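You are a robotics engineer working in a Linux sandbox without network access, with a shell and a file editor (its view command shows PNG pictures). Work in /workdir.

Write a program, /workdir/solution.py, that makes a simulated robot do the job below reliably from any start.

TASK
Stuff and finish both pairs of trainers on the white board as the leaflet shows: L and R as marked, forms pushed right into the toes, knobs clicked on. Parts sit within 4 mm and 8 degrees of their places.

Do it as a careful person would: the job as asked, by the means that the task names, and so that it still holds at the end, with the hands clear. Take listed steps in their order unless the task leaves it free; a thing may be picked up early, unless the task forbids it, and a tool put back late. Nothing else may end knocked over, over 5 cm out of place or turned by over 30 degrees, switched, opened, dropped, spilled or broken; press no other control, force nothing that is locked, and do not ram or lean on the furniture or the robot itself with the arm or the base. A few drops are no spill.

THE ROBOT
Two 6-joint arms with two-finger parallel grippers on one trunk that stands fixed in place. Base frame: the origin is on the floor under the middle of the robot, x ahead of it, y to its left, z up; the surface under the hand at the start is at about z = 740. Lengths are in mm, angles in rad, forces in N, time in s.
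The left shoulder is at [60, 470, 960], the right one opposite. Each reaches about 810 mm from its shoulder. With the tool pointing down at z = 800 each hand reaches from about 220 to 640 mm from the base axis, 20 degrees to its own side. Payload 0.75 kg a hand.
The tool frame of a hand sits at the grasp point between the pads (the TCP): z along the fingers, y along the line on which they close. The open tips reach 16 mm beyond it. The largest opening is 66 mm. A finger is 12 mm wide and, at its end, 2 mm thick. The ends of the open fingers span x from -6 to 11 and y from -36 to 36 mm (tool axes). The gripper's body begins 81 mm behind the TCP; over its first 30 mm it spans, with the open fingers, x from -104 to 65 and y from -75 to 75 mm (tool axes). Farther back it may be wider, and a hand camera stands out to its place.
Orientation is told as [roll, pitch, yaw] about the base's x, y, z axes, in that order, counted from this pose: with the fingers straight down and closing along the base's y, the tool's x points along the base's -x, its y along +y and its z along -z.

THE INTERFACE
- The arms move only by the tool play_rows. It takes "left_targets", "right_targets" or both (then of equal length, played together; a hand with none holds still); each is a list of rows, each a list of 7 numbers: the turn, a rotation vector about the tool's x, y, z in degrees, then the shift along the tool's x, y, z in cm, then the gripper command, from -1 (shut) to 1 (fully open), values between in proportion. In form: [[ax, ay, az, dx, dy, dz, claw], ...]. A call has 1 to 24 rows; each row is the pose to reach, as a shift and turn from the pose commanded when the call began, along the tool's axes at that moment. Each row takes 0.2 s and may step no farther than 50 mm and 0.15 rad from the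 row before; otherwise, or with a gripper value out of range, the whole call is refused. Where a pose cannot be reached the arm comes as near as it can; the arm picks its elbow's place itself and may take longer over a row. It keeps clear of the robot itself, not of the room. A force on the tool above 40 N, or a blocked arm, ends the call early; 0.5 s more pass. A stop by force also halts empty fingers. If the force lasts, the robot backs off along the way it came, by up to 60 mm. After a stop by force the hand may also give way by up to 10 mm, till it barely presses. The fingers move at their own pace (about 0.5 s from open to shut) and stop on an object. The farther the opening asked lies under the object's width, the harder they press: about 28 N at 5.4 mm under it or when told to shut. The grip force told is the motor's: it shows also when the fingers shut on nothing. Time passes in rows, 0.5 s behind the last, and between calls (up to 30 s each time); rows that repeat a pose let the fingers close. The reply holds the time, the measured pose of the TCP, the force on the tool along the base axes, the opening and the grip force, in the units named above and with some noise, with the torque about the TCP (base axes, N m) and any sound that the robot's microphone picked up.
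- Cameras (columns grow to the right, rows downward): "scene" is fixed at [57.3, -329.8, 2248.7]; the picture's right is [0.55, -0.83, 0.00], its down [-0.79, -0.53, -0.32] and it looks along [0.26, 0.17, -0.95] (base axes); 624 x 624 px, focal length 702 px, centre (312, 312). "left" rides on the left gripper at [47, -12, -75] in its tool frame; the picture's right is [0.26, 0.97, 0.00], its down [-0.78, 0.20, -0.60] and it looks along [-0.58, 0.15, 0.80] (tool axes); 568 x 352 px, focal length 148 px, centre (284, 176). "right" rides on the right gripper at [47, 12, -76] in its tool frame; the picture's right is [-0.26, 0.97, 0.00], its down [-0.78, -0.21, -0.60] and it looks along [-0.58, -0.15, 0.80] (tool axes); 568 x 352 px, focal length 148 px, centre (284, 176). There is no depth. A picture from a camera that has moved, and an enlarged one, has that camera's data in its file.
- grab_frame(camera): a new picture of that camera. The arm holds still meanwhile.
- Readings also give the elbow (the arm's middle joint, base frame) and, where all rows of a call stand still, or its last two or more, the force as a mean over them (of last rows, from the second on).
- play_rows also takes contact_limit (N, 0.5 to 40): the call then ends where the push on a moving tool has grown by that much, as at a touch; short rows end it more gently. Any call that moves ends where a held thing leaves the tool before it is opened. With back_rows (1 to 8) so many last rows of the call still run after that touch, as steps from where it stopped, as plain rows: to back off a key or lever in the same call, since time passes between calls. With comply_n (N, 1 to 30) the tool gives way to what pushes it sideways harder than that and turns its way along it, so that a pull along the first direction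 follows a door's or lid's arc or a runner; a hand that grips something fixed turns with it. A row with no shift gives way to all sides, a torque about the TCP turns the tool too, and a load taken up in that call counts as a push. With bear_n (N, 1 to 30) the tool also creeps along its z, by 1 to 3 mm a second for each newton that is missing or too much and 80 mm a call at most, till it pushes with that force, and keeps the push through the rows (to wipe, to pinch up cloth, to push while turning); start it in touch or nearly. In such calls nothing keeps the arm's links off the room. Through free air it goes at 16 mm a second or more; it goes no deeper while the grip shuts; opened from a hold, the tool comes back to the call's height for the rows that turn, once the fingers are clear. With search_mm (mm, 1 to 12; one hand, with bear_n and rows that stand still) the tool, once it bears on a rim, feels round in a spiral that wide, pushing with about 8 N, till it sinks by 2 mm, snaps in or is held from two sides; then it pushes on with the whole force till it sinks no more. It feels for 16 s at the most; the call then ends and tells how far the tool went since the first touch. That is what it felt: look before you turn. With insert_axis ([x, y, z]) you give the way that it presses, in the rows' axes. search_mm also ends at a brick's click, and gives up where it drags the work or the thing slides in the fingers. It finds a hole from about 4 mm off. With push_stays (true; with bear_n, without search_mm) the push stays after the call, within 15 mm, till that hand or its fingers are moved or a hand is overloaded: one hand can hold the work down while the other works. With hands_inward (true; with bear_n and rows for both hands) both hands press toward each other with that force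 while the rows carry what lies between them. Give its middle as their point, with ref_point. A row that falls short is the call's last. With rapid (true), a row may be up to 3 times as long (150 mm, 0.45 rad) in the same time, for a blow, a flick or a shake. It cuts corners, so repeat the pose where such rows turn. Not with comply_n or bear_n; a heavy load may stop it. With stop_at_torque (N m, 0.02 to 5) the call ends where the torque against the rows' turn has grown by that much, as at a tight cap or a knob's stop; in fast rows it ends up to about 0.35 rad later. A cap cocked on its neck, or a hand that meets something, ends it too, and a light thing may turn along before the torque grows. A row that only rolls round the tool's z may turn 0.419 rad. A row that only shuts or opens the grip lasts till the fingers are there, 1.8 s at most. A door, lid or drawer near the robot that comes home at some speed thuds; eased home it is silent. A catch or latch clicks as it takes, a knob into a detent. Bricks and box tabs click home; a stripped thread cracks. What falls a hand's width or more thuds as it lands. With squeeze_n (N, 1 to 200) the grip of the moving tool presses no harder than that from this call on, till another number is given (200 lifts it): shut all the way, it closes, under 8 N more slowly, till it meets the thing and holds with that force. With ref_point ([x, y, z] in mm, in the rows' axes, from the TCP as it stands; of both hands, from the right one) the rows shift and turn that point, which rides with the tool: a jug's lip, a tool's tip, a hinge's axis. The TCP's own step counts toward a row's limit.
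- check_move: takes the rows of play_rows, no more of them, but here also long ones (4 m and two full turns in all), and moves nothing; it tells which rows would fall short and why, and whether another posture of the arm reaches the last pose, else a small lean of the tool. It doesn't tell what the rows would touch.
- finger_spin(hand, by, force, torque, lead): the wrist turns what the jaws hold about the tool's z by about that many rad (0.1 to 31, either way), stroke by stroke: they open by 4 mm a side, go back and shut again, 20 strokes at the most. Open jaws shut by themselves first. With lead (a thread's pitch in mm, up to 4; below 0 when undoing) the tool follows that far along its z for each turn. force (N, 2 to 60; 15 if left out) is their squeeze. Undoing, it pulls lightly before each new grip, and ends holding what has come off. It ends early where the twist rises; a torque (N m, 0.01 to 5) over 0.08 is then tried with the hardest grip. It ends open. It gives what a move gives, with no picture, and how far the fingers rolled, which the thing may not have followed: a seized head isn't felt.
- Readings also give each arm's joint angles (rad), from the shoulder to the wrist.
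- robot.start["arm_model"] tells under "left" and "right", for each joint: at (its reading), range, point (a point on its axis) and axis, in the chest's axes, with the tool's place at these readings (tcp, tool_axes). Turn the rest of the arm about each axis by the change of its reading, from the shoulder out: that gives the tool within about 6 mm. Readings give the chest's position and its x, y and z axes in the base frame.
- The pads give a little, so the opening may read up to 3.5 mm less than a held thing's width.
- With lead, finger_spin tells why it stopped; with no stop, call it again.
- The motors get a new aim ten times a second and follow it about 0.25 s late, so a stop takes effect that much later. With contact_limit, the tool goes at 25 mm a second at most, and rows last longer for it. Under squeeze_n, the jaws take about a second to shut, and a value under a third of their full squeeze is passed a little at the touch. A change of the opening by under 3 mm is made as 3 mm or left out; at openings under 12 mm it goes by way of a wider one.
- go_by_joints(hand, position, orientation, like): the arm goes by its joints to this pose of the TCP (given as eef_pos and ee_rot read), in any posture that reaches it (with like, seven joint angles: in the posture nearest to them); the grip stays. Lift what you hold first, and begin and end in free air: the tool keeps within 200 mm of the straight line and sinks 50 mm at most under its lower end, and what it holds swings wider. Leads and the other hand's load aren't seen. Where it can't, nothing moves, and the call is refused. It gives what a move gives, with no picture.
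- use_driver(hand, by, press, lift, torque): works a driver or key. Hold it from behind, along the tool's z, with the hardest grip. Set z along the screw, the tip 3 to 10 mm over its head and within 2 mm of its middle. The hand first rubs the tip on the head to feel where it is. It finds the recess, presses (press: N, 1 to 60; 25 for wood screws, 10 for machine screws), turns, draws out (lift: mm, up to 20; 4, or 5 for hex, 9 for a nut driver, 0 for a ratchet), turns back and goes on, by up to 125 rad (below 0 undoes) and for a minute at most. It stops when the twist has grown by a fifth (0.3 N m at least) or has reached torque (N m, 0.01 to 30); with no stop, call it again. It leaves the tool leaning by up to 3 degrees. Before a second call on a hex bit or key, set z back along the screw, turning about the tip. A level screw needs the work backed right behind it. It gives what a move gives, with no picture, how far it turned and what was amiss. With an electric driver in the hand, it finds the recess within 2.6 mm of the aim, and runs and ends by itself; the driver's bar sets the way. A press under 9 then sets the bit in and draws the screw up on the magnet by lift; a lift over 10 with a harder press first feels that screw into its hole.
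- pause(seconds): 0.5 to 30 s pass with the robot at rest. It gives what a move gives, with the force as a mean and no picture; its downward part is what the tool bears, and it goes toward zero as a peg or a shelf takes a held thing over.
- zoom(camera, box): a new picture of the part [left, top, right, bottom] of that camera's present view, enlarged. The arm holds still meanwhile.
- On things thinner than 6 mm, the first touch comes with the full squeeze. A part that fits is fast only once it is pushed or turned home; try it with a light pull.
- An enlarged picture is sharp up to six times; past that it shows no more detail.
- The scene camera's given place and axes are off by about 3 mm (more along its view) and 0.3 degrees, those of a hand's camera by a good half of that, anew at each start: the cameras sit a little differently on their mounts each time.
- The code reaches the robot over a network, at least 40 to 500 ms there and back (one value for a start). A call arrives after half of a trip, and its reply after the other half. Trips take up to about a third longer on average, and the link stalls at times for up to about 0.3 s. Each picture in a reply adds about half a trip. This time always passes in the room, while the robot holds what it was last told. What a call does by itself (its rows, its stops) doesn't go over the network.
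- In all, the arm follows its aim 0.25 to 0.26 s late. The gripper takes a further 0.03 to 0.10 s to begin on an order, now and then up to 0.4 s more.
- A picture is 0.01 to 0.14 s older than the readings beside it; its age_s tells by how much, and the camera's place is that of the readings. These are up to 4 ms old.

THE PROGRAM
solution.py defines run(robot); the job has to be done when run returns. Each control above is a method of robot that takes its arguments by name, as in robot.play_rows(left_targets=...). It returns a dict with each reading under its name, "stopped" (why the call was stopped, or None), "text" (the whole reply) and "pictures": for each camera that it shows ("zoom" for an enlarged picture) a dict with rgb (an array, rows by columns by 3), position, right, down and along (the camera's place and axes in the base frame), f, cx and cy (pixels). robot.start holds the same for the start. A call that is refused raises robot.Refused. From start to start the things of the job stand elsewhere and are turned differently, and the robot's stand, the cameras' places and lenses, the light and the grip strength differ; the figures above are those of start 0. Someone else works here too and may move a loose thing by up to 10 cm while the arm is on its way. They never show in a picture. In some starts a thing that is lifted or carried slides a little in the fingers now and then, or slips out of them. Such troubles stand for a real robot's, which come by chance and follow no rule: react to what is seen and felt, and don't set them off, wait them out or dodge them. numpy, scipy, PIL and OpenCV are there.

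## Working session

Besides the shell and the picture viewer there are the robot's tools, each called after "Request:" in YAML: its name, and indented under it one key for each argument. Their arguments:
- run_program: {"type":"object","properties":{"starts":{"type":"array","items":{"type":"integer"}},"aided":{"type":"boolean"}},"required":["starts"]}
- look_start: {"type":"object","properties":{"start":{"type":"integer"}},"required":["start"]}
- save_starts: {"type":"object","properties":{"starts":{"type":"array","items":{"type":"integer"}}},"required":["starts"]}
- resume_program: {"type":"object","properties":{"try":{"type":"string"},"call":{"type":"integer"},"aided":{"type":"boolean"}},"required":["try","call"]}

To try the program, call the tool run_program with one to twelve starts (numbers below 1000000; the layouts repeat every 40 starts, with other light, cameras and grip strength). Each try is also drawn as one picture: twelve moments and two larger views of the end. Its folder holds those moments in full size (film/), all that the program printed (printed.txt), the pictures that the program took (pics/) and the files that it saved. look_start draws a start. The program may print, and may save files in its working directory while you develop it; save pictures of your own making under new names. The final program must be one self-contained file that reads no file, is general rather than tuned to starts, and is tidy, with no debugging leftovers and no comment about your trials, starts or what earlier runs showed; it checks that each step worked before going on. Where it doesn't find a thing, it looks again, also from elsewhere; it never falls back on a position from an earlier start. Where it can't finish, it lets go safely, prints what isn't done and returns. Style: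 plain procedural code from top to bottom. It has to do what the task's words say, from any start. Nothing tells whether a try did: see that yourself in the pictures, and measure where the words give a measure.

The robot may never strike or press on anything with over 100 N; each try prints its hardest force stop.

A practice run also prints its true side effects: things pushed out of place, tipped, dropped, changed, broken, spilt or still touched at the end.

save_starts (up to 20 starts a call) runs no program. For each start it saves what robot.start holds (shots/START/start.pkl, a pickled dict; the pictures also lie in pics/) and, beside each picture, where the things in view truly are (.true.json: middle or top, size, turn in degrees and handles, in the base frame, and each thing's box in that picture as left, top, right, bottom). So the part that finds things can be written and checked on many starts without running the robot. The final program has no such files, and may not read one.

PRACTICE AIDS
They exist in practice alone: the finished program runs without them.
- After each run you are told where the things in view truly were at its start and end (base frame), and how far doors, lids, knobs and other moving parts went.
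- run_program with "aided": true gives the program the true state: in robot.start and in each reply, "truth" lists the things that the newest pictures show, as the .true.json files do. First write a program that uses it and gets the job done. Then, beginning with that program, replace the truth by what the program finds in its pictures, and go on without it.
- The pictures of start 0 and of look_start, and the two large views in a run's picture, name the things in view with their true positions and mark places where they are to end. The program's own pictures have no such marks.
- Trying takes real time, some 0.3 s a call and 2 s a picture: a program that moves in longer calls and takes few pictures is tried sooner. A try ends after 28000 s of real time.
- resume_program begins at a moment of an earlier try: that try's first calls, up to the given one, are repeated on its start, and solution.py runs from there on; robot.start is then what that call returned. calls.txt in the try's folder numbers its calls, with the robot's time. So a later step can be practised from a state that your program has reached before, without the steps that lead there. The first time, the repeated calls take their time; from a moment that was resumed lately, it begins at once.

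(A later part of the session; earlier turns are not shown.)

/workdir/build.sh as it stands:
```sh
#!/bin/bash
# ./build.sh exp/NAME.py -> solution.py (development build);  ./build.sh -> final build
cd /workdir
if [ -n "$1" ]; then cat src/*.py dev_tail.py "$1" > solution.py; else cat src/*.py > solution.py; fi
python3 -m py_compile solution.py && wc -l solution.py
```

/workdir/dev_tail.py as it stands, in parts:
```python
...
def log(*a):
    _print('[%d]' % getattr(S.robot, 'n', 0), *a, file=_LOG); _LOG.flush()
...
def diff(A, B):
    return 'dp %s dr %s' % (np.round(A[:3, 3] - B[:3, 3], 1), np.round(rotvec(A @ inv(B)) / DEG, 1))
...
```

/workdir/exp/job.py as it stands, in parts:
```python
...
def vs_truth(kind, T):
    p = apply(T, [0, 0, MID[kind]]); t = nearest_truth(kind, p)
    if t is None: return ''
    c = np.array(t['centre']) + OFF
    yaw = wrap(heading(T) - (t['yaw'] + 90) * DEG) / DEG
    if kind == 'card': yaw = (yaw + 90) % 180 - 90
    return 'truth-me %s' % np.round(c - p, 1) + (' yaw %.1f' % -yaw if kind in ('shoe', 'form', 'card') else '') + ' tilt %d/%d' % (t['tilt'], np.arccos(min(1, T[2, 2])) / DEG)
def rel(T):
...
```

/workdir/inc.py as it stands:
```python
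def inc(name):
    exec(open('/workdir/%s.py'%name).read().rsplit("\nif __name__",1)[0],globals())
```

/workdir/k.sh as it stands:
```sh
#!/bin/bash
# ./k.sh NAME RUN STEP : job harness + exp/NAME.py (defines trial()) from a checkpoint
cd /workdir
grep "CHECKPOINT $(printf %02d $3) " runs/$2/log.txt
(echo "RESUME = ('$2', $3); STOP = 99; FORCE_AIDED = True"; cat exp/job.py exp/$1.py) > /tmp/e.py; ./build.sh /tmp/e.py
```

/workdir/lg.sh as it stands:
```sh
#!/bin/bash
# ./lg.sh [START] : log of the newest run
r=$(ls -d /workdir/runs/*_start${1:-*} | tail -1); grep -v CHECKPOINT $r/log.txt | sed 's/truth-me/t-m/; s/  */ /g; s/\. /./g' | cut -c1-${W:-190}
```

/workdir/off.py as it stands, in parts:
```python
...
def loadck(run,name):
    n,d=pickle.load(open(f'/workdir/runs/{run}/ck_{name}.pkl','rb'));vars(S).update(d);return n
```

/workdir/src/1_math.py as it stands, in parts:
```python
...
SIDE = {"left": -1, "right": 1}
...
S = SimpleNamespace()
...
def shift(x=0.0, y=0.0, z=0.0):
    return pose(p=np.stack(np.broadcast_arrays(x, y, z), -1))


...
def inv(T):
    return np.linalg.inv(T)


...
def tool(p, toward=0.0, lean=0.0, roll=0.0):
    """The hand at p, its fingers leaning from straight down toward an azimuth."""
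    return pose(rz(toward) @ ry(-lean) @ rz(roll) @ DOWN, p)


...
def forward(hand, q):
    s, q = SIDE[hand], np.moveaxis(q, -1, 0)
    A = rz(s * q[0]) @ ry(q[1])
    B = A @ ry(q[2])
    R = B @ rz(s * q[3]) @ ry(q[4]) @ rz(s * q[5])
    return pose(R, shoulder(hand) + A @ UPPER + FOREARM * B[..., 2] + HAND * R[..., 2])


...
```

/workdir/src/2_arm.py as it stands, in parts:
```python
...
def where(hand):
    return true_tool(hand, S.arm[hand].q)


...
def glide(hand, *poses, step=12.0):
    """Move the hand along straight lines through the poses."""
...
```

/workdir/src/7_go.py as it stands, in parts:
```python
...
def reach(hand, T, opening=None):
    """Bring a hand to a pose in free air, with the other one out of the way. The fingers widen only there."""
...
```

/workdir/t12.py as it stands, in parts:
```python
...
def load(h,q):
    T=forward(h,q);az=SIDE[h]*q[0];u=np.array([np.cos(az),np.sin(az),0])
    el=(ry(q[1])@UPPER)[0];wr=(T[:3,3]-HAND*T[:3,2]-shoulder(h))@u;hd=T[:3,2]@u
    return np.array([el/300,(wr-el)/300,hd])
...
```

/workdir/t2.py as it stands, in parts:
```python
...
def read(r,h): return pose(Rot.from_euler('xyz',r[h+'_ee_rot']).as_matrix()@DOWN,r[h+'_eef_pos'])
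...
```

Request:
run_program:
  starts: [5,6,16,18,47,48]

```text
start 5: the program ran to its end; ended at 283 s after 162 calls; force stops 0; side effects: none; picture: runs/058_start5/film.png
truly, at the start (base frame, mm): small black trainer middle [595.0, -205.0, 787.0], turned -94.0 degrees; small shoe form middle [388.0, 520.0, 756.0], turned 73.0 degrees; small black trainer middle [555.0, 537.0, 787.0], turned -160.0 degrees; small shoe form middle [351.0, 362.0, 756.0], turned -8.0 degrees; small orange trainer middle [598.0, 357.0, 787.0], turned -88.0 degrees; small shoe form middle [390.0, -206.0, 756.0], turned 9.0 degrees; small orange trainer middle [526.0, -325.0, 787.0], turned -88.0 degrees; small shoe form middle [401.0, -468.0, 756.0], turned 161.0 degrees; black size ring middle [310.0, -232.0, 747.0], turned 147.0 degrees; orange size ring middle [366.0, 19.0, 747.0], turned -58.0 degrees; yellow lot card middle [351.0, -101.0, 782.0], turned 5.0 degrees; lacing knob middle [376.0, 238.0, 746.0], turned 94.0 degrees; lacing knob middle [337.0, 184.0, 746.0], turned -103.0 degrees; lacing knob middle [335.0, 135.0, 746.0], turned -5.0 degrees; lacing knob middle [395.0, 102.0, 746.0], turned 97.0 degrees; card stand middle [351.0, -101.0, 749.0], turned 5.0 degrees
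truly, at the end (base frame, mm): small black trainer middle [540.0, 216.0, 795.0], turned -90.0 degrees; small shoe form middle [388.0, 520.0, 756.0], turned 73.0 degrees; small black trainer middle [539.0, 116.0, 795.0], turned -90.0 degrees; small shoe form middle [351.0, 362.0, 756.0], turned -8.0 degrees; small orange trainer middle [598.0, 357.0, 787.0], turned -88.0 degrees; small shoe form middle [390.0, -206.0, 756.0], turned 9.0 degrees; small orange trainer middle [526.0, -325.0, 787.0], turned -88.0 degrees; small shoe form middle [401.0, -468.0, 756.0], turned 161.0 degrees; black size ring middle [310.0, -232.0, 747.0], turned 147.0 degrees; orange size ring middle [366.0, 19.0, 747.0], turned -58.0 degrees; yellow lot card middle [351.0, -101.0, 782.0], turned 5.0 degrees; lacing knob middle [376.0, 238.0, 746.0], turned 94.0 degrees; lacing knob middle [337.0, 184.0, 746.0], turned -103.0 degrees; lacing knob middle [335.0, 135.0, 746.0], turned -5.0 degrees; lacing knob middle [395.0, 102.0, 746.0], turned 97.0 degrees
truly, parts that move: small orange left trainer tongue turns from -40 (shut) to 75 (open) degrees: 0 at the start, 0 to 0 on the way, 0 at the end; small black left trainer tongue turns from -40 (shut) to 75 (open) degrees: 0 at the start, 0 to 8.8 on the way, 2 at the end; small black right trainer tongue turns from -40 (shut) to 75 (open) degrees: 0 at the start, -0.9 to 0.1 on the way, 0.1 at the end
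Trouble: the left arm was stopped: stopped in row 4 (left hand): the held thing left the tool; the commanded pose is now the measured one

start 6: the program ran to its end; ended at 291 s after 179 calls; force stops 0; side effects: none; picture: runs/058_start6/film.png
truly, at the start (base frame, mm): small black trainer middle [584.0, -252.0, 787.0], turned -90.0 degrees; small shoe form middle [455.0, 475.0, 756.0], turned -19.0 degrees; small black trainer middle [639.0, 444.0, 787.0], turned -107.0 degrees; small shoe form middle [420.0, 271.0, 756.0], turned 177.0 degrees; small orange trainer middle [586.0, 282.0, 787.0], turned -93.0 degrees; small shoe form middle [409.0, -289.0, 756.0], turned 1.0 degrees; small orange trainer middle [609.0, -479.0, 787.0], turned -120.0 degrees; small shoe form middle [422.0, -424.0, 756.0], turned -20.0 degrees; black size ring middle [398.0, -86.0, 747.0], turned 142.0 degrees; orange size ring middle [433.0, -30.0, 747.0], turned -113.0 degrees; yellow lot card middle [401.0, -145.0, 782.0], turned 0.0 degrees; lacing knob middle [412.0, 177.0, 746.0], turned -155.0 degrees; lacing knob middle [402.0, 128.0, 746.0], turned -93.0 degrees; lacing knob middle [429.0, 73.0, 746.0], turned -141.0 degrees; lacing knob middle [404.0, 23.0, 746.0], turned -97.0 degrees; card stand middle [401.0, -145.0, 749.0], turned 0.0 degrees
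truly, at the end (base frame, mm): small black trainer middle [590.0, 163.0, 795.0], turned -89.0 degrees; small shoe form middle [455.0, 475.0, 756.0], turned -19.0 degrees; small black trainer middle [590.0, 65.0, 795.0], turned -90.0 degrees; small shoe form middle [420.0, 271.0, 756.0], turned 177.0 degrees; small orange trainer middle [541.0, -284.0, 787.0], turned -61.0 degrees; small shoe form middle [409.0, -289.0, 756.0], turned 1.0 degrees; small orange trainer middle [609.0, -479.0, 787.0], turned -120.0 degrees; small shoe form middle [422.0, -424.0, 756.0], turned -20.0 degrees; black size ring middle [398.0, -86.0, 747.0], turned 142.0 degrees; orange size ring middle [433.0, -30.0, 747.0], turned -113.0 degrees; yellow lot card middle [401.0, -145.0, 782.0], turned 0.0 degrees; lacing knob middle [412.0, 177.0, 746.0], turned -155.0 degrees; lacing knob middle [402.0, 128.0, 746.0], turned -93.0 degrees; lacing knob middle [429.0, 73.0, 746.0], turned -141.0 degrees; lacing knob middle [404.0, 23.0, 746.0], turned -97.0 degrees
truly, parts that move: small orange left trainer tongue turns from -40 (shut) to 75 (open) degrees: 0 at the start, -8.9 to 0.1 on the way, 0.1 at the end; small black left trainer tongue turns from -40 (shut) to 75 (open) degrees: 0 at the start, -7.9 to 1 on the way, 0.7 at the end; small black right trainer tongue turns from -40 (shut) to 75 (open) degrees: 0 at the start, 0 to 0.4 on the way, 0.1 at the end
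Trouble: the left arm was stopped: out of reach

start 16: the program ran to its end; ended at 229 s after 110 calls; force stops 0; side effects: none; picture: runs/058_start16/film.png
truly, at the start (base frame, mm): small black trainer middle [690.0, -251.0, 787.0], turned -99.0 degrees; small shoe form middle [434.0, 490.0, 756.0], turned -134.0 degrees; small black trainer middle [629.0, 483.0, 787.0], turned -141.0 degrees; small shoe form middle [414.0, 316.0, 756.0], turned 162.0 degrees; small orange trainer middle [587.0, 310.0, 787.0], turned -88.0 degrees; small shoe form middle [435.0, -254.0, 756.0], turned -5.0 degrees; small orange trainer middle [708.0, -416.0, 787.0], turned -71.0 degrees; small shoe form middle [458.0, -485.0, 756.0], turned 168.0 degrees; black size ring middle [433.0, 20.0, 747.0], turned 137.0 degrees; orange size ring middle [439.0, -51.0, 747.0], turned 152.0 degrees; yellow lot card middle [407.0, -115.0, 782.0], turned -17.0 degrees; lacing knob middle [390.0, 210.0, 746.0], turned 117.0 degrees; lacing knob middle [444.0, 164.0, 746.0], turned 15.0 degrees; lacing knob middle [432.0, 97.0, 746.0], turned -61.0 degrees; lacing knob middle [381.0, 24.0, 746.0], turned -91.0 degrees; card stand middle [407.0, -115.0, 749.0], turned -17.0 degrees
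truly, at the end (base frame, mm): small black trainer middle [591.0, 165.0, 795.0], turned -88.0 degrees; small shoe form middle [434.0, 490.0, 756.0], turned -134.0 degrees; small black trainer middle [589.0, 67.0, 795.0], turned -91.0 degrees; small shoe form middle [414.0, 316.0, 756.0], turned 162.0 degrees; small orange trainer middle [587.0, 310.0, 787.0], turned -88.0 degrees; small shoe form middle [435.0, -254.0, 756.0], turned -5.0 degrees; small orange trainer middle [708.0, -416.0, 787.0], turned -71.0 degrees; small shoe form middle [458.0, -485.0, 756.0], turned 168.0 degrees; black size ring middle [433.0, 20.0, 747.0], turned 137.0 degrees; orange size ring middle [439.0, -51.0, 747.0], turned 152.0 degrees; yellow lot card middle [407.0, -115.0, 782.0], turned -17.0 degrees; lacing knob middle [390.0, 210.0, 746.0], turned 117.0 degrees; lacing knob middle [444.0, 164.0, 746.0], turned 15.0 degrees; lacing knob middle [432.0, 97.0, 746.0], turned -61.0 degrees; lacing knob middle [381.0, 24.0, 746.0], turned -91.0 degrees
truly, parts that move: small orange left trainer tongue turns from -40 (shut) to 75 (open) degrees: 0 at the start, 0 to 0 on the way, 0 at the end; small black left trainer tongue turns from -40 (shut) to 75 (open) degrees: 0 at the start, 0 to 7.7 on the way, 1.7 at the end; small black right trainer tongue turns from -40 (shut) to 75 (open) degrees: 0 at the start, 0 to 0.3 on the way, 0.2 at the end

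start 18: the program ran to its end; ended at 358 s after 206 calls; force stops 0; side effects: none; picture: runs/058_start18/film.png
truly, at the start (base frame, mm): small black trainer middle [605.0, -330.0, 787.0], turned -85.0 degrees; small shoe form middle [409.0, 402.0, 756.0], turned -6.0 degrees; small black trainer middle [617.0, 422.0, 787.0], turned 173.0 degrees; small shoe form middle [423.0, 249.0, 756.0], turned 176.0 degrees; small orange trainer middle [587.0, 236.0, 787.0], turned -97.0 degrees; small shoe form middle [409.0, -315.0, 756.0], turned 0.0 degrees; small orange trainer middle [602.0, -488.0, 787.0], turned 73.0 degrees; small shoe form middle [406.0, -453.0, 756.0], turned 49.0 degrees; black size ring middle [378.0, -123.0, 747.0], turned -177.0 degrees; orange size ring middle [434.0, -84.0, 747.0], turned -72.0 degrees; yellow lot card middle [426.0, -186.0, 782.0], turned -3.0 degrees; lacing knob middle [424.0, 149.0, 746.0], turned -121.0 degrees; lacing knob middle [442.0, 39.0, 746.0], turned -110.0 degrees; lacing knob middle [382.0, 77.0, 746.0], turned 136.0 degrees; lacing knob middle [388.0, 16.0, 746.0], turned -34.0 degrees; small orange left trainer tongue middle [589.0, 236.0, 805.0], turned to 0.0 degrees (shut -40.0, open 75.0)
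truly, at the end (base frame, mm): small black trainer middle [591.0, 115.0, 795.0], turned -90.0 degrees; small shoe form middle [409.0, 402.0, 756.0], turned -6.0 degrees; small black trainer middle [591.0, 16.0, 795.0], turned -91.0 degrees; small shoe form middle [423.0, 249.0, 756.0], turned 176.0 degrees; small orange trainer middle [542.0, -334.0, 787.0], turned -60.0 degrees; small shoe form middle [409.0, -315.0, 756.0], turned 0.0 degrees; small orange trainer middle [602.0, -488.0, 787.0], turned 73.0 degrees; small shoe form middle [406.0, -453.0, 756.0], turned 49.0 degrees; black size ring middle [378.0, -123.0, 747.0], turned -177.0 degrees; orange size ring middle [434.0, -84.0, 747.0], turned -72.0 degrees; yellow lot card middle [426.0, -186.0, 782.0], turned -3.0 degrees; lacing knob middle [424.0, 149.0, 746.0], turned -121.0 degrees; lacing knob middle [442.0, 39.0, 746.0], turned -110.0 degrees; lacing knob middle [382.0, 77.0, 746.0], turned 136.0 degrees; lacing knob middle [388.0, 16.0, 746.0], turned -34.0 degrees
truly, parts that move: small orange left trainer tongue turns from -40 (shut) to 75 (open) degrees: 0 at the start, 0 to 18.7 on the way, 1.3 at the end; small black left trainer tongue turns from -40 (shut) to 75 (open) degrees: 0 at the start, -0.8 to 1.6 on the way, 0.3 at the end; small black right trainer tongue turns from -40 (shut) to 75 (open) degrees: 0 at the start, 0 to 0.4 on the way, 0.4 at the end

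start 47: the program ran to its end; ended at 182 s after 107 calls; force stops 0; side effects: none; picture: runs/058_start47/film.png
truly, at the start (base frame, mm): small black trainer middle [477.0, -195.0, 787.0], turned -99.0 degrees; small shoe form middle [348.0, 574.0, 756.0], turned 51.0 degrees; small black trainer middle [584.0, 555.0, 787.0], turned 65.0 degrees; small shoe form middle [321.0, 329.0, 756.0], turned -10.0 degrees; small orange trainer middle [561.0, 364.0, 787.0], turned -117.0 degrees; small shoe form middle [294.0, -253.0, 756.0], turned 20.0 degrees; small orange trainer middle [673.0, -349.0, 787.0], turned -79.0 degrees; small shoe form middle [366.0, -401.0, 756.0], turned 96.0 degrees; black size ring middle [336.0, -19.0, 747.0], turned -1.0 degrees; orange size ring middle [287.0, 23.0, 747.0], turned 170.0 degrees; yellow lot card middle [300.0, -92.0, 782.0], turned 7.0 degrees; lacing knob middle [392.0, 290.0, 746.0], turned -94.0 degrees; lacing knob middle [343.0, 160.0, 746.0], turned 144.0 degrees; lacing knob middle [284.0, 146.0, 746.0], turned 138.0 degrees; lacing knob middle [345.0, 106.0, 746.0], turned -162.0 degrees; small black left trainer tongue middle [480.0, -195.0, 805.0], turned to 0.0 degrees (shut -40.0, open 75.0)
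truly, at the end (base frame, mm): small black trainer middle [491.0, 214.0, 795.0], turned -90.0 degrees; small shoe form middle [348.0, 574.0, 756.0], turned 51.0 degrees; small black trainer middle [489.0, 116.0, 795.0], turned -90.0 degrees; small shoe form middle [321.0, 329.0, 756.0], turned -10.0 degrees; small orange trainer middle [561.0, 364.0, 787.0], turned -117.0 degrees; small shoe form middle [294.0, -253.0, 756.0], turned 20.0 degrees; small orange trainer middle [673.0, -349.0, 787.0], turned -79.0 degrees; small shoe form middle [366.0, -401.0, 756.0], turned 96.0 degrees; black size ring middle [336.0, -19.0, 747.0], turned -1.0 degrees; orange size ring middle [287.0, 23.0, 747.0], turned 170.0 degrees; yellow lot card middle [300.0, -92.0, 782.0], turned 7.0 degrees; lacing knob middle [392.0, 290.0, 746.0], turned -94.0 degrees; lacing knob middle [343.0, 160.0, 746.0], turned 144.0 degrees; lacing knob middle [284.0, 146.0, 746.0], turned 138.0 degrees; lacing knob middle [345.0, 106.0, 746.0], turned -162.0 degrees
truly, parts that move: small black left trainer tongue turns from -40 (shut) to 75 (open) degrees: 0 at the start, -5.3 to 2.1 on the way, 1.1 at the end; small orange left trainer tongue turns from -40 (shut) to 75 (open) degrees: 0 at the start, 0 to 0 on the way, 0 at the end; small black right trainer tongue turns from -40 (shut) to 75 (open) degrees: 0 at the start, 0 to 0.3 on the way, 0.3 at the end

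start 48: the program ran to its end; ended at 232 s after 120 calls; force stops 0; side effects: none; picture: runs/058_start48/film.png
truly, at the start (base frame, mm): small black trainer middle [527.0, -297.0, 787.0], turned -93.0 degrees; small shoe form middle [325.0, 417.0, 756.0], turned -136.0 degrees; small black trainer middle [523.0, 445.0, 787.0], turned -93.0 degrees; small shoe form middle [314.0, 283.0, 756.0], turned 167.0 degrees; small orange trainer middle [498.0, 274.0, 787.0], turned -81.0 degrees; small shoe form middle [344.0, -252.0, 756.0], turned 8.0 degrees; small orange trainer middle [565.0, -475.0, 787.0], turned 131.0 degrees; small shoe form middle [337.0, -443.0, 756.0], turned 0.0 degrees; black size ring middle [271.0, 72.0, 747.0], turned 27.0 degrees; orange size ring middle [262.0, -80.0, 747.0], turned -49.0 degrees; yellow lot card middle [300.0, -155.0, 782.0], turned 7.0 degrees; lacing knob middle [290.0, 196.0, 746.0], turned -88.0 degrees; lacing knob middle [290.0, 143.0, 746.0], turned -67.0 degrees; lacing knob middle [332.0, 74.0, 746.0], turned -53.0 degrees; lacing knob middle [332.0, -83.0, 746.0], turned -74.0 degrees; card stand middle [300.0, -155.0, 749.0], turned 7.0 degrees
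truly, at the end (base frame, mm): small black trainer middle [490.0, 165.0, 795.0], turned -89.0 degrees; small shoe form middle [325.0, 417.0, 756.0], turned -136.0 degrees; small black trainer middle [492.0, 66.0, 795.0], turned -91.0 degrees; small shoe form middle [314.0, 283.0, 756.0], turned 167.0 degrees; small orange trainer middle [498.0, 274.0, 787.0], turned -81.0 degrees; small shoe form middle [344.0, -252.0, 756.0], turned 8.0 degrees; small orange trainer middle [565.0, -475.0, 787.0], turned 131.0 degrees; small shoe form middle [337.0, -443.0, 756.0], turned 0.0 degrees; black size ring middle [271.0, 72.0, 747.0], turned 27.0 degrees; orange size ring middle [262.0, -80.0, 747.0], turned -49.0 degrees; yellow lot card middle [300.0, -155.0, 782.0], turned 7.0 degrees; lacing knob middle [290.0, 196.0, 746.0], turned -88.0 degrees; lacing knob middle [290.0, 143.0, 746.0], turned -67.0 degrees; lacing knob middle [332.0, 74.0, 746.0], turned -53.0 degrees; lacing knob middle [332.0, -83.0, 746.0], turned -74.0 degrees
truly, parts that move: small orange left trainer tongue turns from -40 (shut) to 75 (open) degrees: 0 at the start, 0 to 0 on the way, 0 at the end; small black left trainer tongue turns from -40 (shut) to 75 (open) degrees: 0 at the start, -1.1 to 0.1 on the way, -1.1 at the end; small black right trainer tongue turns from -40 (shut) to 75 (open) degrees: 0 at the start, -4.5 to 2 on the way, -0.2 at the end
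Trouble: the left arm was stopped: stopped in row 4 (left hand): the held thing left the tool; the commanded pose is now the measured one
```

```bash
cd /workdir; cat > t56.py <<'E'
exec(open('/workdir/off.py').read())
def moves(run):
    f=open(f'/workdir/runs/{run}/moves.pkl','rb'); out=[]
    while True:
        try: out.append(pickle.load(f))
        except EOFError: return out
def direction(m):
    "last direction of each joint and how far it went that way"
    P=np.vstack([m['q0'],m['path']]); d=np.zeros(6)
    for j in range(6):
        x=P[:,j]; e=x[-1]; 
        for i in range(len(x)-2,-1,-1):
            if abs(e-x[i])>=abs(d[j]) and (d[j]==0 or np.sign(e-x[i])==np.sign(d[j])): d[j]=e-x[i]
            elif abs(d[j])-np.sign(d[j])*(e-x[i])>0.001: break
    return d
if __name__=='__main__':
  for r in sorted(glob.glob('/workdir/runs/058*')):
    run=r.split('/')[-1]; loadck(run,'01'); M=moves(run)
    for hand in SIDE:
        rows=[]
        for m in M:
            if m['hand']==hand and (m['who'][-1]=='travel' or 'let_go' in m['who']):
                S.arm[hand].load=m['load']; d=direction(m); rows.append(np.r_[d,(m['q']-m['path'][-1])*1000,m['load']])
        R=np.array(rows); s=''
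        for j in range(6):
            for sg in (-1,1):
                k=R[:,j]*sg>0.02; s+=' %5.1f~%.1f'%(np.median(R[k,6+j]),np.std(R[k,6+j]))
            s+=' |'
        print(run[4:],hand[0],s)
E
python3 t56.py
```

```text
start16 l    0.4~2.2   1.2~1.5 |  -1.9~2.8   1.0~5.7 |  -0.3~10.9   2.7~3.8 |   1.9~5.0  -2.9~4.0 |  -0.3~7.5  -0.4~4.9 |   1.5~4.5  -2.2~5.2 |
start16 r    0.4~3.1  -0.3~1.5 |   3.0~2.9  -1.9~3.5 |   5.5~3.7  -4.2~3.5 |  -0.9~4.4  -1.4~0.3 |   3.1~2.8   0.7~4.0 |  -2.1~3.1   0.7~4.3 |
start18 l   -0.0~5.1   1.6~1.1 |  -0.2~5.2   1.4~9.1 |  -1.0~15.8  -0.3~12.5 |   0.6~4.4  -2.7~5.3 |   1.0~8.9   1.4~6.1 |   4.3~5.2  -2.7~8.3 |
start18 r    1.7~2.1   1.9~2.4 |  -2.3~3.0  -2.4~2.8 |   8.7~6.5  -0.1~1.6 |   2.6~2.5  -4.0~4.6 |  -2.4~3.3  -1.5~3.5 |   3.2~3.0   0.6~3.9 |
start47 l    0.0~1.9   0.5~0.8 |  -1.2~1.7   3.7~2.3 |   0.7~4.6  -0.3~2.9 |   0.0~3.3  -1.1~4.0 |   1.2~2.8  -0.5~4.2 |   2.9~4.2  -0.5~2.0 |
start47 r    1.9~2.6  -1.1~1.6 |   2.3~2.1   0.5~3.6 |  -3.8~7.5   1.9~6.2 |   1.8~4.4  -4.8~2.2 |  -0.2~3.8  -0.4~4.3 |   1.4~1.1  -0.6~3.1 |
start48 l   -2.2~8.3  -0.3~1.9 |  -0.1~4.2  -1.0~5.9 |   2.9~9.5  -1.0~9.0 |   2.8~11.2  -2.6~4.4 |  -1.1~8.2  -1.3~7.0 |   2.1~4.0  -2.8~8.1 |
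start48 r    2.3~5.1  -1.5~1.3 |  -1.0~2.8   1.1~4.6 |   0.2~7.2  -3.7~6.0 |   2.0~2.8   0.4~2.7 |  -3.3~6.5   1.9~4.9 |   1.0~4.8  -0.4~2.5 |
start5 l    0.8~4.1   0.0~2.2 |   0.9~4.5  -2.9~4.7 |  -2.8~7.5   1.3~8.2 |  -0.0~6.7  -2.1~2.9 |   1.0~7.9  -1.5~5.7 |   0.9~5.7  -1.7~6.0 |
start5 r   -0.0~1.3   0.1~1.1 |   3.7~2.9   2.8~3.9 |  -1.7~6.7  -4.0~8.2 |   2.7~5.5  -3.5~3.6 |   2.3~5.8  -1.3~4.5 |   1.3~2.3  -1.8~4.5 |
start6 l   -0.6~13.6   1.3~1.7 |  -1.0~14.3  -1.4~5.5 |  -1.2~10.5   5.2~12.5 |   5.6~9.4  -2.0~3.6 |  -0.2~4.0  -0.8~23.7 |   5.7~5.7   1.9~17.8 |
start6 r   -0.5~2.7   1.1~1.0 |   0.7~5.1  -3.4~4.0 |   3.8~6.5   0.6~6.1 |  -0.5~6.0  -1.0~5.0 |  -3.3~6.5  -0.1~3.6 |   0.4~10.3  -3.0~3.7 |
```

```bash
cd /workdir; cat > t57.py <<'E'
exec(open("/workdir/inc.py").read()); inc("t56")
run,hand=sys.argv[1:3]; loadck(run,'01'); n=0
for m in moves(run):
    if m['hand']==hand and ('take' in m['who'] or 'set_down' in m['who']) and 'let_go' not in m['who']:
        S.arm[hand].load=m['load']
        e=forward(hand,m['q'])[:3,3]-forward(hand,m['path'][-1])[:3,3]
        print(m['call'],m['who'][-2][:6],int(m['load']),len(m['path']),'miss',np.round(e,1),'dq',np.round((m['q']-m['path'][-1])*1000).astype(int),'want',np.round((m['path'][-1]-m['q0'])*1000).astype(int),'lead',np.round((m['aim']-m['q'])*1000).astype(int)); n+=1
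        if n>int(sys.argv[3]): break
E
python3 t57.py 058_start5 left 34 | sed 's/  */ /g'
```

```text
73 come_d 0 4 miss [-0. 0. -1.6] dq [ 0 8 -14 1 14 8] want [ -4 30 96 14 -135 -28] lead [ -3 -14 16 2 -18 -2]
74 settle 0 1 miss [-1.6 1.2 -6.2] dq [0 6 5 3 1 9] want [ 0 -8 14 -1 -14 -8] lead [ -3 -60 -3 -1 -5 -3]
75 settle 0 1 miss [-0.9 0.6 -1.2] dq [ 0 -3 9 4 -4 7] want [ -1 0 -26 -2 15 -11] lead [ -2 -51 -26 -3 9 1]
76 settle 0 1 miss [ 1.5 -1.8 2.8] dq [ -1 -1 -2 6 -11 5] want [ 0 2 -2 -4 -2 -7] lead [ -2 -6 -15 -8 7 4]
77 come_d 0 4 miss [-0.2 0.4 -0.4] dq [-1 0 0 3 2 3] want [ 2 12 27 -8 -25 -2] lead [ 4 -7 2 -6 -6 2]
79 take 1 4 miss [ 0.1 -0.8 1.5] dq [ 1 3 -11 -3 9 7] want [ 0 -23 -25 1 52 -11] lead [ 2 -63 -10 -1 -4 3]
80 take 1 3 miss [-0.3 0.1 -0.1] dq [ 0 2 -4 -1 6 12] want [ -1 -35 -45 6 79 -11] lead [ -3 -62 -17 1 -1 2]
82 come_d 1 4 miss [ 0.1 1.7 -1.5] dq [ 0 1 -1 -9 1 6] want [ -1 57 33 21 -74 -56] lead [-2 -9 1 12 -5 -8]
83 settle 1 1 miss [-0.2 1.6 -1.2] dq [-1 1 1 -6 1 1] want [ 0 -1 1 9 -1 -6] lead [ -2 -57 -1 8 -4 3]
84 settle 1 1 miss [2.1 1.4 1.3] dq [-2 -1 -5 -6 -2 -4] want [ 3 0 -6 6 1 3] lead [ 4 -55 -13 8 -2 4]
85 settle 1 1 miss [-0.1 1.2 -1.3] dq [ 0 -1 3 -8 -2 5] want [ 3 -5 22 8 -8 -3] lead [ 3 -55 -3 10 -1 1]
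86 come_d 1 2 miss [1.3 0.6 1.8] dq [ 1 0 -8 -8 3 12] want [ -3 22 -7 10 -10 -18] lead [ -3 -7 -9 11 -7 -14]
87 settle 0 1 miss [2.3 2.5 0.5] dq [-6 3 -5 4 1 8] want [ -1 0 8 8 -3 -12] lead [ 4 -10 6 -1 -5 2]
88 settle 0 1 miss [2.3 2.6 1.5] dq [-4 -1 -4 -4 0 10] want [10 -8 18 -2 -9 -8] lead [ 7 -50 5 4 -4 1]
89 settle 0 1 miss [2.4 3. 2. ] dq [-5 -4 0 -2 -3 8] want [ 6 1 8 4 -3 -11] lead [ 8 -2 0 4 -1 3]
96 come_d 0 4 miss [-1. 0.8 0.5] dq [-1 -6 8 -1 -6 -3] want [ -4 76 16 27 -71 -52] lead [-2 0 -7 4 2 1]
97 settle 0 1 miss [-0.3 0.1 0.7] dq [-1 0 -3 -2 7 -2] want [ 1 6 -8 1 6 3] lead [ 3 -6 -11 2 -2 0]
98 come_d 0 3 miss [-0.6 -0.9 0.4] dq [ 2 -2 2 -2 1 12] want [ 1 20 11 9 -32 -13] lead [ 1 -3 -1 4 -5 1]
100 take 1 4 miss [0.2 1.1 0.1] dq [ 0 2 -6 -9 4 -8] want [ -2 -33 -15 -11 42 12] lead [ -3 -51 -11 6 0 -4]
123 come_d 0 4 miss [-0.9 2.2 0.8] dq [-3 -4 4 -5 0 1] want [ 0 71 39 26 -90 -52] lead [ 0 -1 -3 7 -4 -3]
124 settle 0 1 miss [1. 1.9 0.5] dq [-2 0 -2 -4 -3 2] want [ 3 4 -4 5 0 -1] lead [ 5 -5 -12 6 -1 -2]
125 settle 0 1 miss [-1.5 -0.2 -1.5] dq [ 1 0 5 -2 -2 1] want [ 5 -2 8 5 -2 -1] lead [ 2 -45 -5 4 2 -1]
126 settle 0 1 miss [-1.6 0.3 0.8] dq [-1 -6 8 1 -1 -4] want [ -3 4 -17 0 10 2] lead [ -1 1 -22 1 6 1]
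127 come_d 0 3 miss [-0.8 0.9 0.9] dq [ 0 -6 6 -5 -4 13] want [ 1 25 6 7 -28 -14] lead [ 3 1 -6 7 0 2]
128 settle 0 1 miss [0.2 0.6 1.3] dq [ 0 -1 -3 -4 5 14] want [ 0 6 -6 5 4 -13] lead [ 3 -4 -11 6 0 1]
130 take 1 4 miss [ 0.3 1. -0.3] dq [ 0 2 -5 -8 3 -8] want [ 1 -33 -9 -11 37 11] lead [ 2 -52 -12 5 2 -2]
131 take 1 3 miss [-0. 0.9 0.4] dq [ 1 0 -3 -10 2 -8] want [ 0 -54 -30 -11 74 52] lead [ 1 -49 -14 7 3 -6]
133 come_d 1 4 miss [-0.6 -0.8 -2. ] dq [ 1 4 -2 2 0 -11] want [ 0 33 76 -18 -113 33] lead [ 1 -11 2 -5 -4 7]
134 settle 1 1 miss [-0.7 0.7 -3.6] dq [ 0 3 5 -3 -4 -4] want [-1 -4 2 -2 0 11] lead [ -3 -61 -4 1 0 -4]
135 settle 1 1 miss [1.6 0.3 3.9] dq [ -2 0 -14 4 12 -5] want [ 0 -3 -15 4 13 1] lead [ 0 -58 -5 -1 -7 2]
136 settle 1 1 miss [-0.3 -0.4 -1.3] dq [ 1 3 -3 1 2 -9] want [ 4 -3 31 -7 -25 11] lead [ 2 -61 4 -4 -6 0]
137 come_d 1 3 miss [-0.6 -0.4 -0. ] dq [ 1 0 0 0 1 -14] want [ -2 15 8 -5 -25 16] lead [-4 -7 1 -1 -5 -2]
142 come_d 0 4 miss [-0.2 -0.4 -0.8] dq [ 0 1 1 1 -2 8] want [ -2 31 92 -12 -124 -3] lead [-3 -7 1 -4 -2 -5]
143 come_d 0 3 miss [-0.4 1.1 -1.9] dq [ 0 3 1 -2 3 1] want [ 0 15 11 -7 -24 2] lead [-2 -9 1 1 -7 -5]
144 settle 0 1 miss [-1.2 2. -3.3] dq [-1 0 10 -1 -3 0] want [ 0 -3 -1 2 -3 -1] lead [ -1 -52 -8 0 -1 -1]
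```

```bash
cd /workdir; grep -v CHECKPOINT runs/057_start5/log.txt | sed 's/truth-me/t-m/; s/  */ /g; s/\. /./g' | awk -F'[][]' '$2>=1490 && $2<=1700' | cut -c1-170 | head -50
```

```text
[1492] let go dp [ 3.5 -1.4 0.8] dr [-1.5 -1.6 -0.8] 25.6
[1495] AFTER shoe (3.4 145.7 8.0 @-1.2) tilt 0 form [42.1 -6.35.] yaw -3 tilt 0
[1495] STEP 27 seat_shoe (0,) cpu 50
[1495] leg black L shoe cost 3.0 [('l', 3, '(3.3 150.0 8.0 @0.0)')]
[1497] sight black L shoe True 106/146 (2.2 148.6 8.0 @-1.6) moved [ 0.1 -0.8] t-m [ 1.2 -2.9 -0.] yaw 0.4 tilt 0/0
[1497] STEP 28 click_knob (1,) cpu 51
[1497] leg knob cost 3.1 [('l', 64, '(44.6 49.2 76.0 @-165.5)')]
[1499] sight knob True 79/88 (-201.0 119.7 -0.0 @-0.2) moved [-0.7 1.4] t-m [ 1.3 -1.2 0.3] tilt 0/0
[1506] Trouble: something keeps the hand from the knob
[1506] RECOVER left dp [ 0.2 -3.5 4.5] dr [-1.4 -0.3 -0.1]
[1518] survey True (-538.8 -62.0 -740.0 @-0.2) off [ 1.37 -2.27 0.]
[1518] leg knob cost 3.1 [('l', 44, '(44.6 49.2 76.0 @-135.5)')]
[1521] sight knob True 75/88 (-200.8 119.5 -0.0 @-0.2) moved [ 0.2 -0.1] t-m [ 0.1 -1.1 0.3] tilt 0/0
[1534] held width 25.6 q [ 0.49 0.87 0.89 0.39 1.1 -0.91] t-m [ 0.5 -1.5 0.4] tilt 1/0
[1535] sight black R shoe True 101/142 (4.1 47.9 8.0 @-0.3) moved [ 0.9 -1.7] t-m [-0.1 0.8 -0.] yaw -0.9 tilt 0/0
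[1555] seek aside [1.6 2.1] lag 2.4
[1556] in width 25.6 q [ 0.49 0.92 0.89 0.39 1.04 -0.92] t-m [-0.3 -0.6 -0.2] tilt 3/0
[1559] let go dp [ 3.-2.8 1.5] dr [-2.-0.9 1.1] 25.6
[1562] AFTER shoe (6.0 49.7 8.0 @-3.2) tilt 0 form [47.1 0.2 35.] yaw 1 tilt 0
[1562] STEP 29 seat_shoe (1,) cpu 54
[1562] leg black R shoe cost 3.1 [('l', 4, '(3.3 50.0 8.0 @0.0)')]
[1564] sight black R shoe True 94/138 (6.3 51.3 8.0 @-3.0) moved [2.1 3.4] t-m [-0.3 -1.6 0.] yaw -0.2 tilt 0/0
[1582] let go dp [ 0.3 -0.3 0.] dr [-0.5 0.2 -0.4] 25.6
[1584] leg black R shoe cost 3.1 [('l', 4, '(3.3 50.0 8.0 @0.0)')]
[1586] sight black R shoe True 107/129 (0.7 48.9 8.0 @0.7) moved [-2.6 -1.1] t-m [ 0.3 -1.2 -0.] yaw 0.1 tilt 0/0
[1604] let go dp [ 0.5 -1.4 2.1] dr [-0.7 -0.1 -0.9] 25.6
[1606] leg black R shoe cost 3.1 [('l', 4, '(3.3 50.0 8.0 @0.0)')]
[1608] sight black R shoe True 110/135 (4.0 50.4 8.0 @-1.1) moved [0.7 0.4] t-m [-0.-0.7 -0.] yaw -0.2 tilt 0/0
[1608] STEP 30 click_knob (2,) cpu 55
[1608] leg knob cost 6.2 [('l', 6, '(45.0 -51.3 76.0 @-44.3)')]
[1610] sight knob False 18/48 (-142.3 35.8 0.0 @-0.2) moved [0.0.] t-m [0.2 0.5 0.2] tilt 0/0
[1610] Trouble: the knob is not where it was
[1610] RECOVER
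[1622] survey True (-538.8 -62.0 -740.0 @-0.2) off [ 1.37 -2.27 0.]
[1622] leg knob cost 6.2 [('l', 6, '(45.0 -51.3 76.0 @-44.3)')]
[1625] sight knob True 36/48 (-141.4 36.8 0.0 @-0.2) moved [0.9 1.] t-m [-0.6 -0.5 0.2] tilt 0/0
[1632] Trouble: something keeps the hand from the knob
[1632] RECOVER left dp [-1.1 -2.6 4.2] dr [-0.9 0.2 -0.5]
[1644] survey True (-538.8 -62.0 -740.0 @-0.2) off [ 1.37 -2.27 0.]
[1644] leg knob cost 3.4 [('l', 6, '(45.0 -51.3 76.0 @-44.3)')]
[1647] sight knob True 45/48 (-201.0 69.9 0.0 @-0.2) moved [0.6 0.9] t-m [-0.9 -0.5 0.2] tilt 0/0
[1654] Trouble: something keeps the hand from the knob
[1654] RECOVER left dp [-0.6 -4.6 5.2] dr [-1.6 -0.3 -0.6]
[1666] survey True (-538.8 -62.0 -740.0 @-0.2) off [ 1.37 -2.27 0.]
[1666] leg knob cost 3.4 [('l', 6, '(45.0 -51.3 76.0 @-44.3)')]
[1669] sight knob True 44/48 (-200.3 66.1 0.0 @-0.2) moved [ 0.7 -3.9] t-m [-0.6 0.4 0.2] tilt 0/0
[1681] held width 25.6 q [ 0.71 0.91 0.87 0.1 0.73 -0.06] t-m [-1.5 -0.2 -0.1] tilt 0/0
[1682] sight orange L shoe True 118/138 (4.4 -52.3 8.0 @0.7) moved [ 0.8 -0.5] t-m [-0.8 -1.-0.] yaw 0.1 tilt 0/0
```

```bash
cd /workdir; for s in 5 6 14 16; do echo == $s; grep -h "dragged\|pushed\|RESULT\|fingers\|not move" runs/057_start$s/log.txt | sed 's/  */ /g; s/\. /./g' | awk '{ if (length($0)>150) print substr($0,1,50) " ... " substr($0,length($0)-100); else print }' | grep -v "fingers" | head -14; done
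```

```text
== 5
[570] Trouble: the form does not move in the black L shoe
[666] Trouble: the form does not move in the black L shoe
[685] dragged -63,-5,52 -35,-1,49 -65,-4,51 -34,-3 ... ,50 -63,-3,48 -34,-3,49 -63,-2,46 shoe (7.4 146.7 8.0 @3.8) tilt 0 form [25.7 -5.5 35.] yaw -1 tilt 0
[705] RESULT seen 44.9 31/36 shoe (7.4 146.7 8.0 @3.8) tilt 0 form [44.8 -4.8 35.] yaw -3 tilt 0
[705] pushed True -47,-4,45 -33,-3,30 -24,-2,28 -21,-2,31 -17,-2,33 -15,-5,41 -12,-1,41 -15,0,47 -9,-2,48 -10,-2,48
[879] Trouble: the form does not move in the black R shoe
[968] dragged -64,-4,51 -35,-0,51 -64,-5,52 -35,-3 ... -37,-5,51 -63,-4,50 -36,-1,51 -65,-0,46 shoe (8.0 47.7 8.0 @3.8) tilt 0 form [25.-0.35.] yaw 4 tilt 0
[988] RESULT seen 46.0 31/36 shoe (8.0 47.7 8.0 @3.8) tilt 0 form [46.1 0.5 35.] yaw 1 tilt 0
[988] pushed True -48,-4,45 -34,-4,32 -24,-3,29 -22,-1,31 -19,1,35 -17,0,40 -14,0,42 -13,1,44 -9,-3,47 -10,-3,47
[1082] dragged -63,-2,50 -33,-0,48 -63,0,51 -32,-1 ... ,51 -63,-1,50 -38,-1,51 -62,1,44 shoe (-56.3 -314.1 0.0 @90.8) tilt 0 form [27.-2.2 35.] yaw 1 tilt 0
[1102] RESULT seen None 2/36 shoe (-56.3 -314.1 0.0 @90.8) tilt 0 form [49.-2.6 35.] yaw -1 tilt 0
[1102] pushed True -45,-2,41 -30,-1,27 -23,0,24 -19,-0,28 -15,-3,33 -12,-3,38 -8,-3,42 -11,-0,44 -8,0,43 -8,0,43
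[1202] dragged -62,1,51 -32,-3,48 -64,1,51 -32,1,5 ... 34,1,51 -64,1,50 -33,1,51 -62,-0,43 shoe (9.3 -148.3 8.0 @-2.2) tilt 0 form [27.1.6 35.] yaw 1 tilt 0
[1222] RESULT seen 47.7 27/36 shoe (10.3 -147.3 8.0 @-3.2) tilt 0 form [47.2.2 35.] yaw -1 tilt 0
== 6
[347] dragged -60,-0,51 -30,2,48 -61,-1,51 -31,-2, ... -3,51 -61,1,51 -33,-2,52 -62,-0,44 shoe (9.4 147.1 8.0 @3.0) tilt 0 form [27.9 -3.2 35.] yaw 0 tilt 0
[367] RESULT seen 48.7 30/36 shoe (10.4 147.1 8.0 @3.0) tilt 0 form [47.9 -3.2 35.] yaw -2 tilt 0
[367] pushed True -45,-0,41 -29,0,25 -22,-0,25 -18,-1,28 -14,-2,32 -11,-4,37 -8,-3,41 -12,1,43 -6,-1,43 -6,-0,43
[502] Trouble: the form does not move in the black R shoe
[520] dragged -58,-2,52 -33,-0,50 -58,-2,52 -35,-4 ... ,-3,44 -58,-3,48 -31,-3,44 -59,-6,46 shoe (4.3 49.1 8.0 @-1.0) tilt 0 form [29.-0.8 35.] yaw 0 tilt 0
[540] RESULT seen 48.7 22/36 shoe (5.3 51.1 8.0 @-4.0) tilt 0 form [47.1 1.35.] yaw 3 tilt 0
[540] pushed True -45,-2,42 -30,-5,28 -23,-5,27 -20,-5,30 -15,-1,35 -13,-1,39 -9,0,43 -11,-1,43 -8,-4,42 -8,-6,42
[628] dragged -62,-3,51 -34,-1,50 -63,-2,51 -38,-5 ...  -63,-2,51 -38,-3,52 -60,-1,43 shoe (-59.9 -312.8 0.0 @93.0) tilt 0 form [27.9 -3.2 35.] yaw 2 tilt 0
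[648] RESULT seen None 2/36 shoe (-59.9 -312.8 0.0 @93.0) tilt 0 form [47.-2.2 35.] yaw -1 tilt 0
[648] pushed False -45,-2,42 -30,-1,26 -22,-2,26 -19,-1,29 -15,-1,33 -11,-4,39 -9,-2,42 -11,1,43 -8,-0,43 -9,-0,43
[669] RESULT seen None 1/36 shoe (-60.9 -312.8 0.0 @92.0) tilt 0 form [49.-2.4 35.] yaw -1 tilt 0
[669] pushed True -45,-2,42 -31,-1,26 -22,-2,25 -18,-0,27 -14,-3,33 -11,-3,38 -8,-2,41 -10,0,43 -5,-0,43 -6,-1,43
[756] dragged -60,1,51 -30,-3,47 -62,2,51 -33,1,50 ... ,2,51 -63,-1,50 -34,2,51 -60,0,45 shoe (9.2 -146.9 8.0 @-3.0) tilt 0 form [28.9 3.2 35.] yaw 0 tilt 0
[776] RESULT seen 48.4 32/36 shoe (10.2 -146.9 8.0 @-3.0) tilt 0 form [48.2.2 35.] yaw 2 tilt 0
== 14
[305] dragged -58,-3,51 -30,-1,47 -60,-2,52 -31,-1 ... 2,52 -60,-3,51 -31,-4,52 -60,-2,46 shoe (9.7 146.5 8.0 @3.1) tilt 0 form [28.9 -3.2 35.] yaw 0 tilt 0
[325] RESULT seen 48.2 30/36 shoe (9.7 146.5 8.0 @3.1) tilt 0 form [48.-1.2 35.] yaw -3 tilt 0
[325] pushed True -44,-0,41 -29,-1,26 -21,-2,27 -17,-2,30 -13,-3,35 -9,-4,39 -7,-2,43 -9,1,45 -7,2,42 -8,2,42
[461] Trouble: the form does not move in the black R shoe
[557] Trouble: the form does not move in the black R shoe
[653] Trouble: the form does not move in the black R shoe
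[749] Trouble: the form does not move in the black R shoe
[845] Trouble: the form does not move in the black R shoe
== 16
[232] dragged -60,-1,50 -32,1,48 -61,-3,51 -32,-3, ... 3,51 -64,-2,50 -32,-2,51 -61,-1,44 shoe (9.0 147.2 8.0 @3.0) tilt 0 form [28.9 -3.2 35.] yaw 1 tilt 0
[252] RESULT seen 46.2 32/36 shoe (9.0 147.2 8.0 @3.0) tilt 0 form [45.9 -3.1 35.] yaw -2 tilt 0
[252] pushed True -44,-1,41 -30,0,25 -22,0,24 -18,-1,27 -14,-3,32 -11,-4,36 -8,-3,41 -10,0,43 -9,0,40 -9,1,40
[378] dragged -61,-3,51 -32,-4,49 -59,-4,51 -33,-5 ... 5 -60,-6,46 -32,-6,44 -59,-7,46 shoe (11.0 54.2 8.0 @-3.0) tilt 0 form [19.1 -0.3 35.] yaw -13 tilt 0
[398] RESULT seen None 13/36 shoe (11.0 54.2 8.0 @-3.0) tilt 0 form [38.9 3.7 35.] yaw -10 tilt 0
[398] pushed True -43,-1,43 -30,-9,31 -22,-9,30 -21,-8,31 -17,-6,36 -13,-3,42 -9,-1,46 -12,0,45 -6,-2,44 -6,-2,44
[494] dragged -63,-2,51 -35,0,48 -65,-2,51 -36,-2, ...  -64,-2,50 -38,-3,51 -62,-1,44 shoe (-23.1 -315.8 0.0 @97.0) tilt 0 form [29.9 -3.4 35.] yaw 1 tilt 0
[514] RESULT seen None 7/36 shoe (-22.1 -315.8 0.0 @97.0) tilt 0 form [46.1 -2.3 35.] yaw -1 tilt 0
[514] pushed False -46,-2,42 -31,-0,25 -22,1,24 -20,-2,28 -16,-4,34 -12,-2,38 -10,-0,41 -13,-2,44 -10,1,41 -10,2,41
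[535] RESULT seen None 2/36 shoe (-22.1 -315.8 0.0 @97.0) tilt 0 form [49.1 -2.7 35.] yaw 0 tilt 0
[535] pushed True -45,-2,42 -31,-0,25 -23,1,23 -19,-2,28 -16,-3,32 -13,-3,37 -10,-2,41 -12,-1,42 -7,-2,44 -7,-2,44
[624] dragged -60,0,51 -32,-3,48 -60,0,51 -33,1,50 ... 3,1,51 -62,1,49 -33,2,51 -62,0,43 shoe (7.9 -149.8 8.0 @-2.0) tilt 0 form [28.9 4.7 35.] yaw 1 tilt 0
[644] RESULT seen 44.3 23/36 shoe (10.9 -149.8 8.0 @-0.0) tilt 0 form [44.4.7 35.] yaw 1 tilt 0
[644] pushed True -44,3,41 -30,3,27 -23,5,28 -19,5,31 -16,6,34 -12,5,37 -9,5,41 -11,3,44 -9,4,43 -11,4,43
```

```bash
cd /workdir; cat > t58.py <<'E'
exec(open("/workdir/inc.py").read()); inc("t56")
for run in sys.argv[1:]:
  loadck(run,'01'); print(run,[l[:50] for l in open(f'/workdir/runs/{run}/log.txt') if 'Trouble' in l])
  for hand in SIDE:
    s=''
    for m in moves(run):
        if m['hand']==hand and m['who'][-2] in('come_down','let_go') and len(m['path'])>3:
            e=(inv(forward(hand,m['path'][-1]))@forward(hand,m['q']))[:3,3]
            s+=' %d:%d,%d,%d'%(m['call'],*np.round(e))
    print(' ',hand,s)
E
python3 t58.py 058_start5 058_start48 058_start6 058_start18
```

```text
058_start5 ['[102] Trouble: the left arm was stopped: stopped i']
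  left  73:1,0,1 77:1,0,0 82:2,0,0 91:0,1,-1 96:1,-1,-1 123:2,0,-2 133:1,-1,2 139:1,1,1 142:1,0,1 156:1,0,0
  right  49:1,-2,1 58:1,0,2 67:0,0,0
058_start48 ['[88] Trouble: the left arm was stopped: stopped in']
  left  63:0,-1,1 70:1,0,2 77:1,1,-2 82:1,1,0 101:1,1,-1 108:2,0,2 115:0,-1,-1
  right  45:-1,0,1 51:2,1,2 57:-1,1,-2
058_start6 ['[145] Trouble: the left arm was stopped: out of re']
  left  68:5,0,1 79:5,1,2 86:0,-1,0 91:3,-1,2 99:5,1,2 106:-3,0,-1 129:1,0,-1 136:3,0,1 140:-3,-1,-4 160:3,0,0 168:4,1,2 173:-2,0,-2
  right  48:0,0,-1 57:1,0,2 63:3,1,1 112:0,0,-1 118:0,0,0 124:0,-2,1
058_start18 []
  left  69:2,0,0 78:4,-1,4 84:1,0,-1 87:1,-1,1 96:-1,0,0 101:1,0,1 112:-1,0,2 120:-1,-1,-1 124:1,1,-1 132:7,0,3 139:0,-3,-2 167:1,-1,1 174:1,1,2 178:0,0,0 180:1,1,0 183:2,0,0 193:1,-1,-1 200:-2,-1,-1
  right  47:3,-1,0 54:4,0,2 63:0,1,-1 145:2,0,1 155:1,0,1 161:0,-1,0
```

```bash
cd /workdir; cat > exp/f7.py <<'E'
def trial():
    hand = 'left'; T = S.board @ tool((-60, 250, 150), -0.5, 0.3)
    for i in range(2):
        reach(hand, shift(z=40) @ T); glide(hand, T); a = diff(where(hand), T)
        glide(hand, shift(z=-30) @ T); glide(hand, T)
        log(i, a, '|', diff(where(hand), T)); S.arm[hand].lost = True
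E
./k.sh f7 057_start5 2
```

```text
[139] CHECKPOINT 02 call 139 clock 239.8
1997 solution.py
```

Request:
resume_program:
  try: "057_start5"
  call: 139

```text
start 5: the program ran to its end; ended at 255 s after 9 calls; force stops 0; side effects: none; picture: runs/059_start5/film.png
truly, at the start (base frame, mm): small black trainer middle [595.0, -205.0, 787.0], turned -94.0 degrees; small shoe form middle [388.0, 520.0, 756.0], turned 73.0 degrees; small black trainer middle [555.0, 537.0, 787.0], turned -160.0 degrees; small shoe form middle [351.0, 362.0, 756.0], turned -8.0 degrees; small orange trainer middle [598.0, 357.0, 787.0], turned -88.0 degrees; small shoe form middle [390.0, -206.0, 756.0], turned 9.0 degrees; small orange trainer middle [526.0, -325.0, 787.0], turned -88.0 degrees; small shoe form middle [401.0, -468.0, 756.0], turned 161.0 degrees; black size ring middle [310.0, -232.0, 747.0], turned 147.0 degrees; orange size ring middle [366.0, 19.0, 747.0], turned -58.0 degrees; yellow lot card middle [351.0, -101.0, 782.0], turned 5.0 degrees; lacing knob middle [376.0, 238.0, 746.0], turned 94.0 degrees; lacing knob middle [337.0, 184.0, 746.0], turned -103.0 degrees; lacing knob middle [335.0, 135.0, 746.0], turned -5.0 degrees; lacing knob middle [395.0, 102.0, 746.0], turned 97.0 degrees; card stand middle [351.0, -101.0, 749.0], turned 5.0 degrees
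truly, at the end (base frame, mm): small black trainer middle [541.0, 214.0, 795.0], turned -90.0 degrees; small shoe form middle [388.0, 520.0, 756.0], turned 73.0 degrees; small black trainer middle [555.0, 537.0, 787.0], turned -160.0 degrees; small shoe form middle [351.0, 362.0, 756.0], turned -8.0 degrees; small orange trainer middle [598.0, 357.0, 787.0], turned -88.0 degrees; small shoe form middle [390.0, -206.0, 756.0], turned 9.0 degrees; small orange trainer middle [526.0, -325.0, 787.0], turned -88.0 degrees; black size ring middle [310.0, -232.0, 747.0], turned 147.0 degrees; orange size ring middle [366.0, 19.0, 747.0], turned -58.0 degrees; yellow lot card middle [351.0, -101.0, 782.0], turned 5.0 degrees; lacing knob middle [376.0, 238.0, 746.0], turned 94.0 degrees; lacing knob middle [337.0, 184.0, 746.0], turned -103.0 degrees; lacing knob middle [335.0, 135.0, 746.0], turned -5.0 degrees; lacing knob middle [395.0, 102.0, 746.0], turned 97.0 degrees; small black left trainer tongue middle [543.0, 214.0, 813.0], turned to 1.0 degrees (shut -40.0, open 75.0); small orange left trainer tongue middle [600.0, 358.0, 805.0], turned to 0.0 degrees (shut -40.0, open 75.0)
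truly, parts that move: small orange left trainer tongue turns from -40 (shut) to 75 (open) degrees: 0 at the start, 0 to 0 on the way, 0 at the end; small black left trainer tongue turns from -40 (shut) to 75 (open) degrees: 0 at the start, -1.6 to 2.5 on the way, 1 at the end
```

```bash
cd /workdir; ./lg.sh | tail
```

```text
[143] 0 dp [-2.7 -2.7 3.5] dr [-0.5 -0.1 -0.2] | dp [-1.5 -1.7 1.7] dr [-0.2 0.3 -0.8]
[148] 1 dp [ 0.3 -0.2 0.5] dr [-0.1 0.0.9] | dp [-0.4 -0.3 -0.3] dr [-0.2 0.3 -0.4]
```

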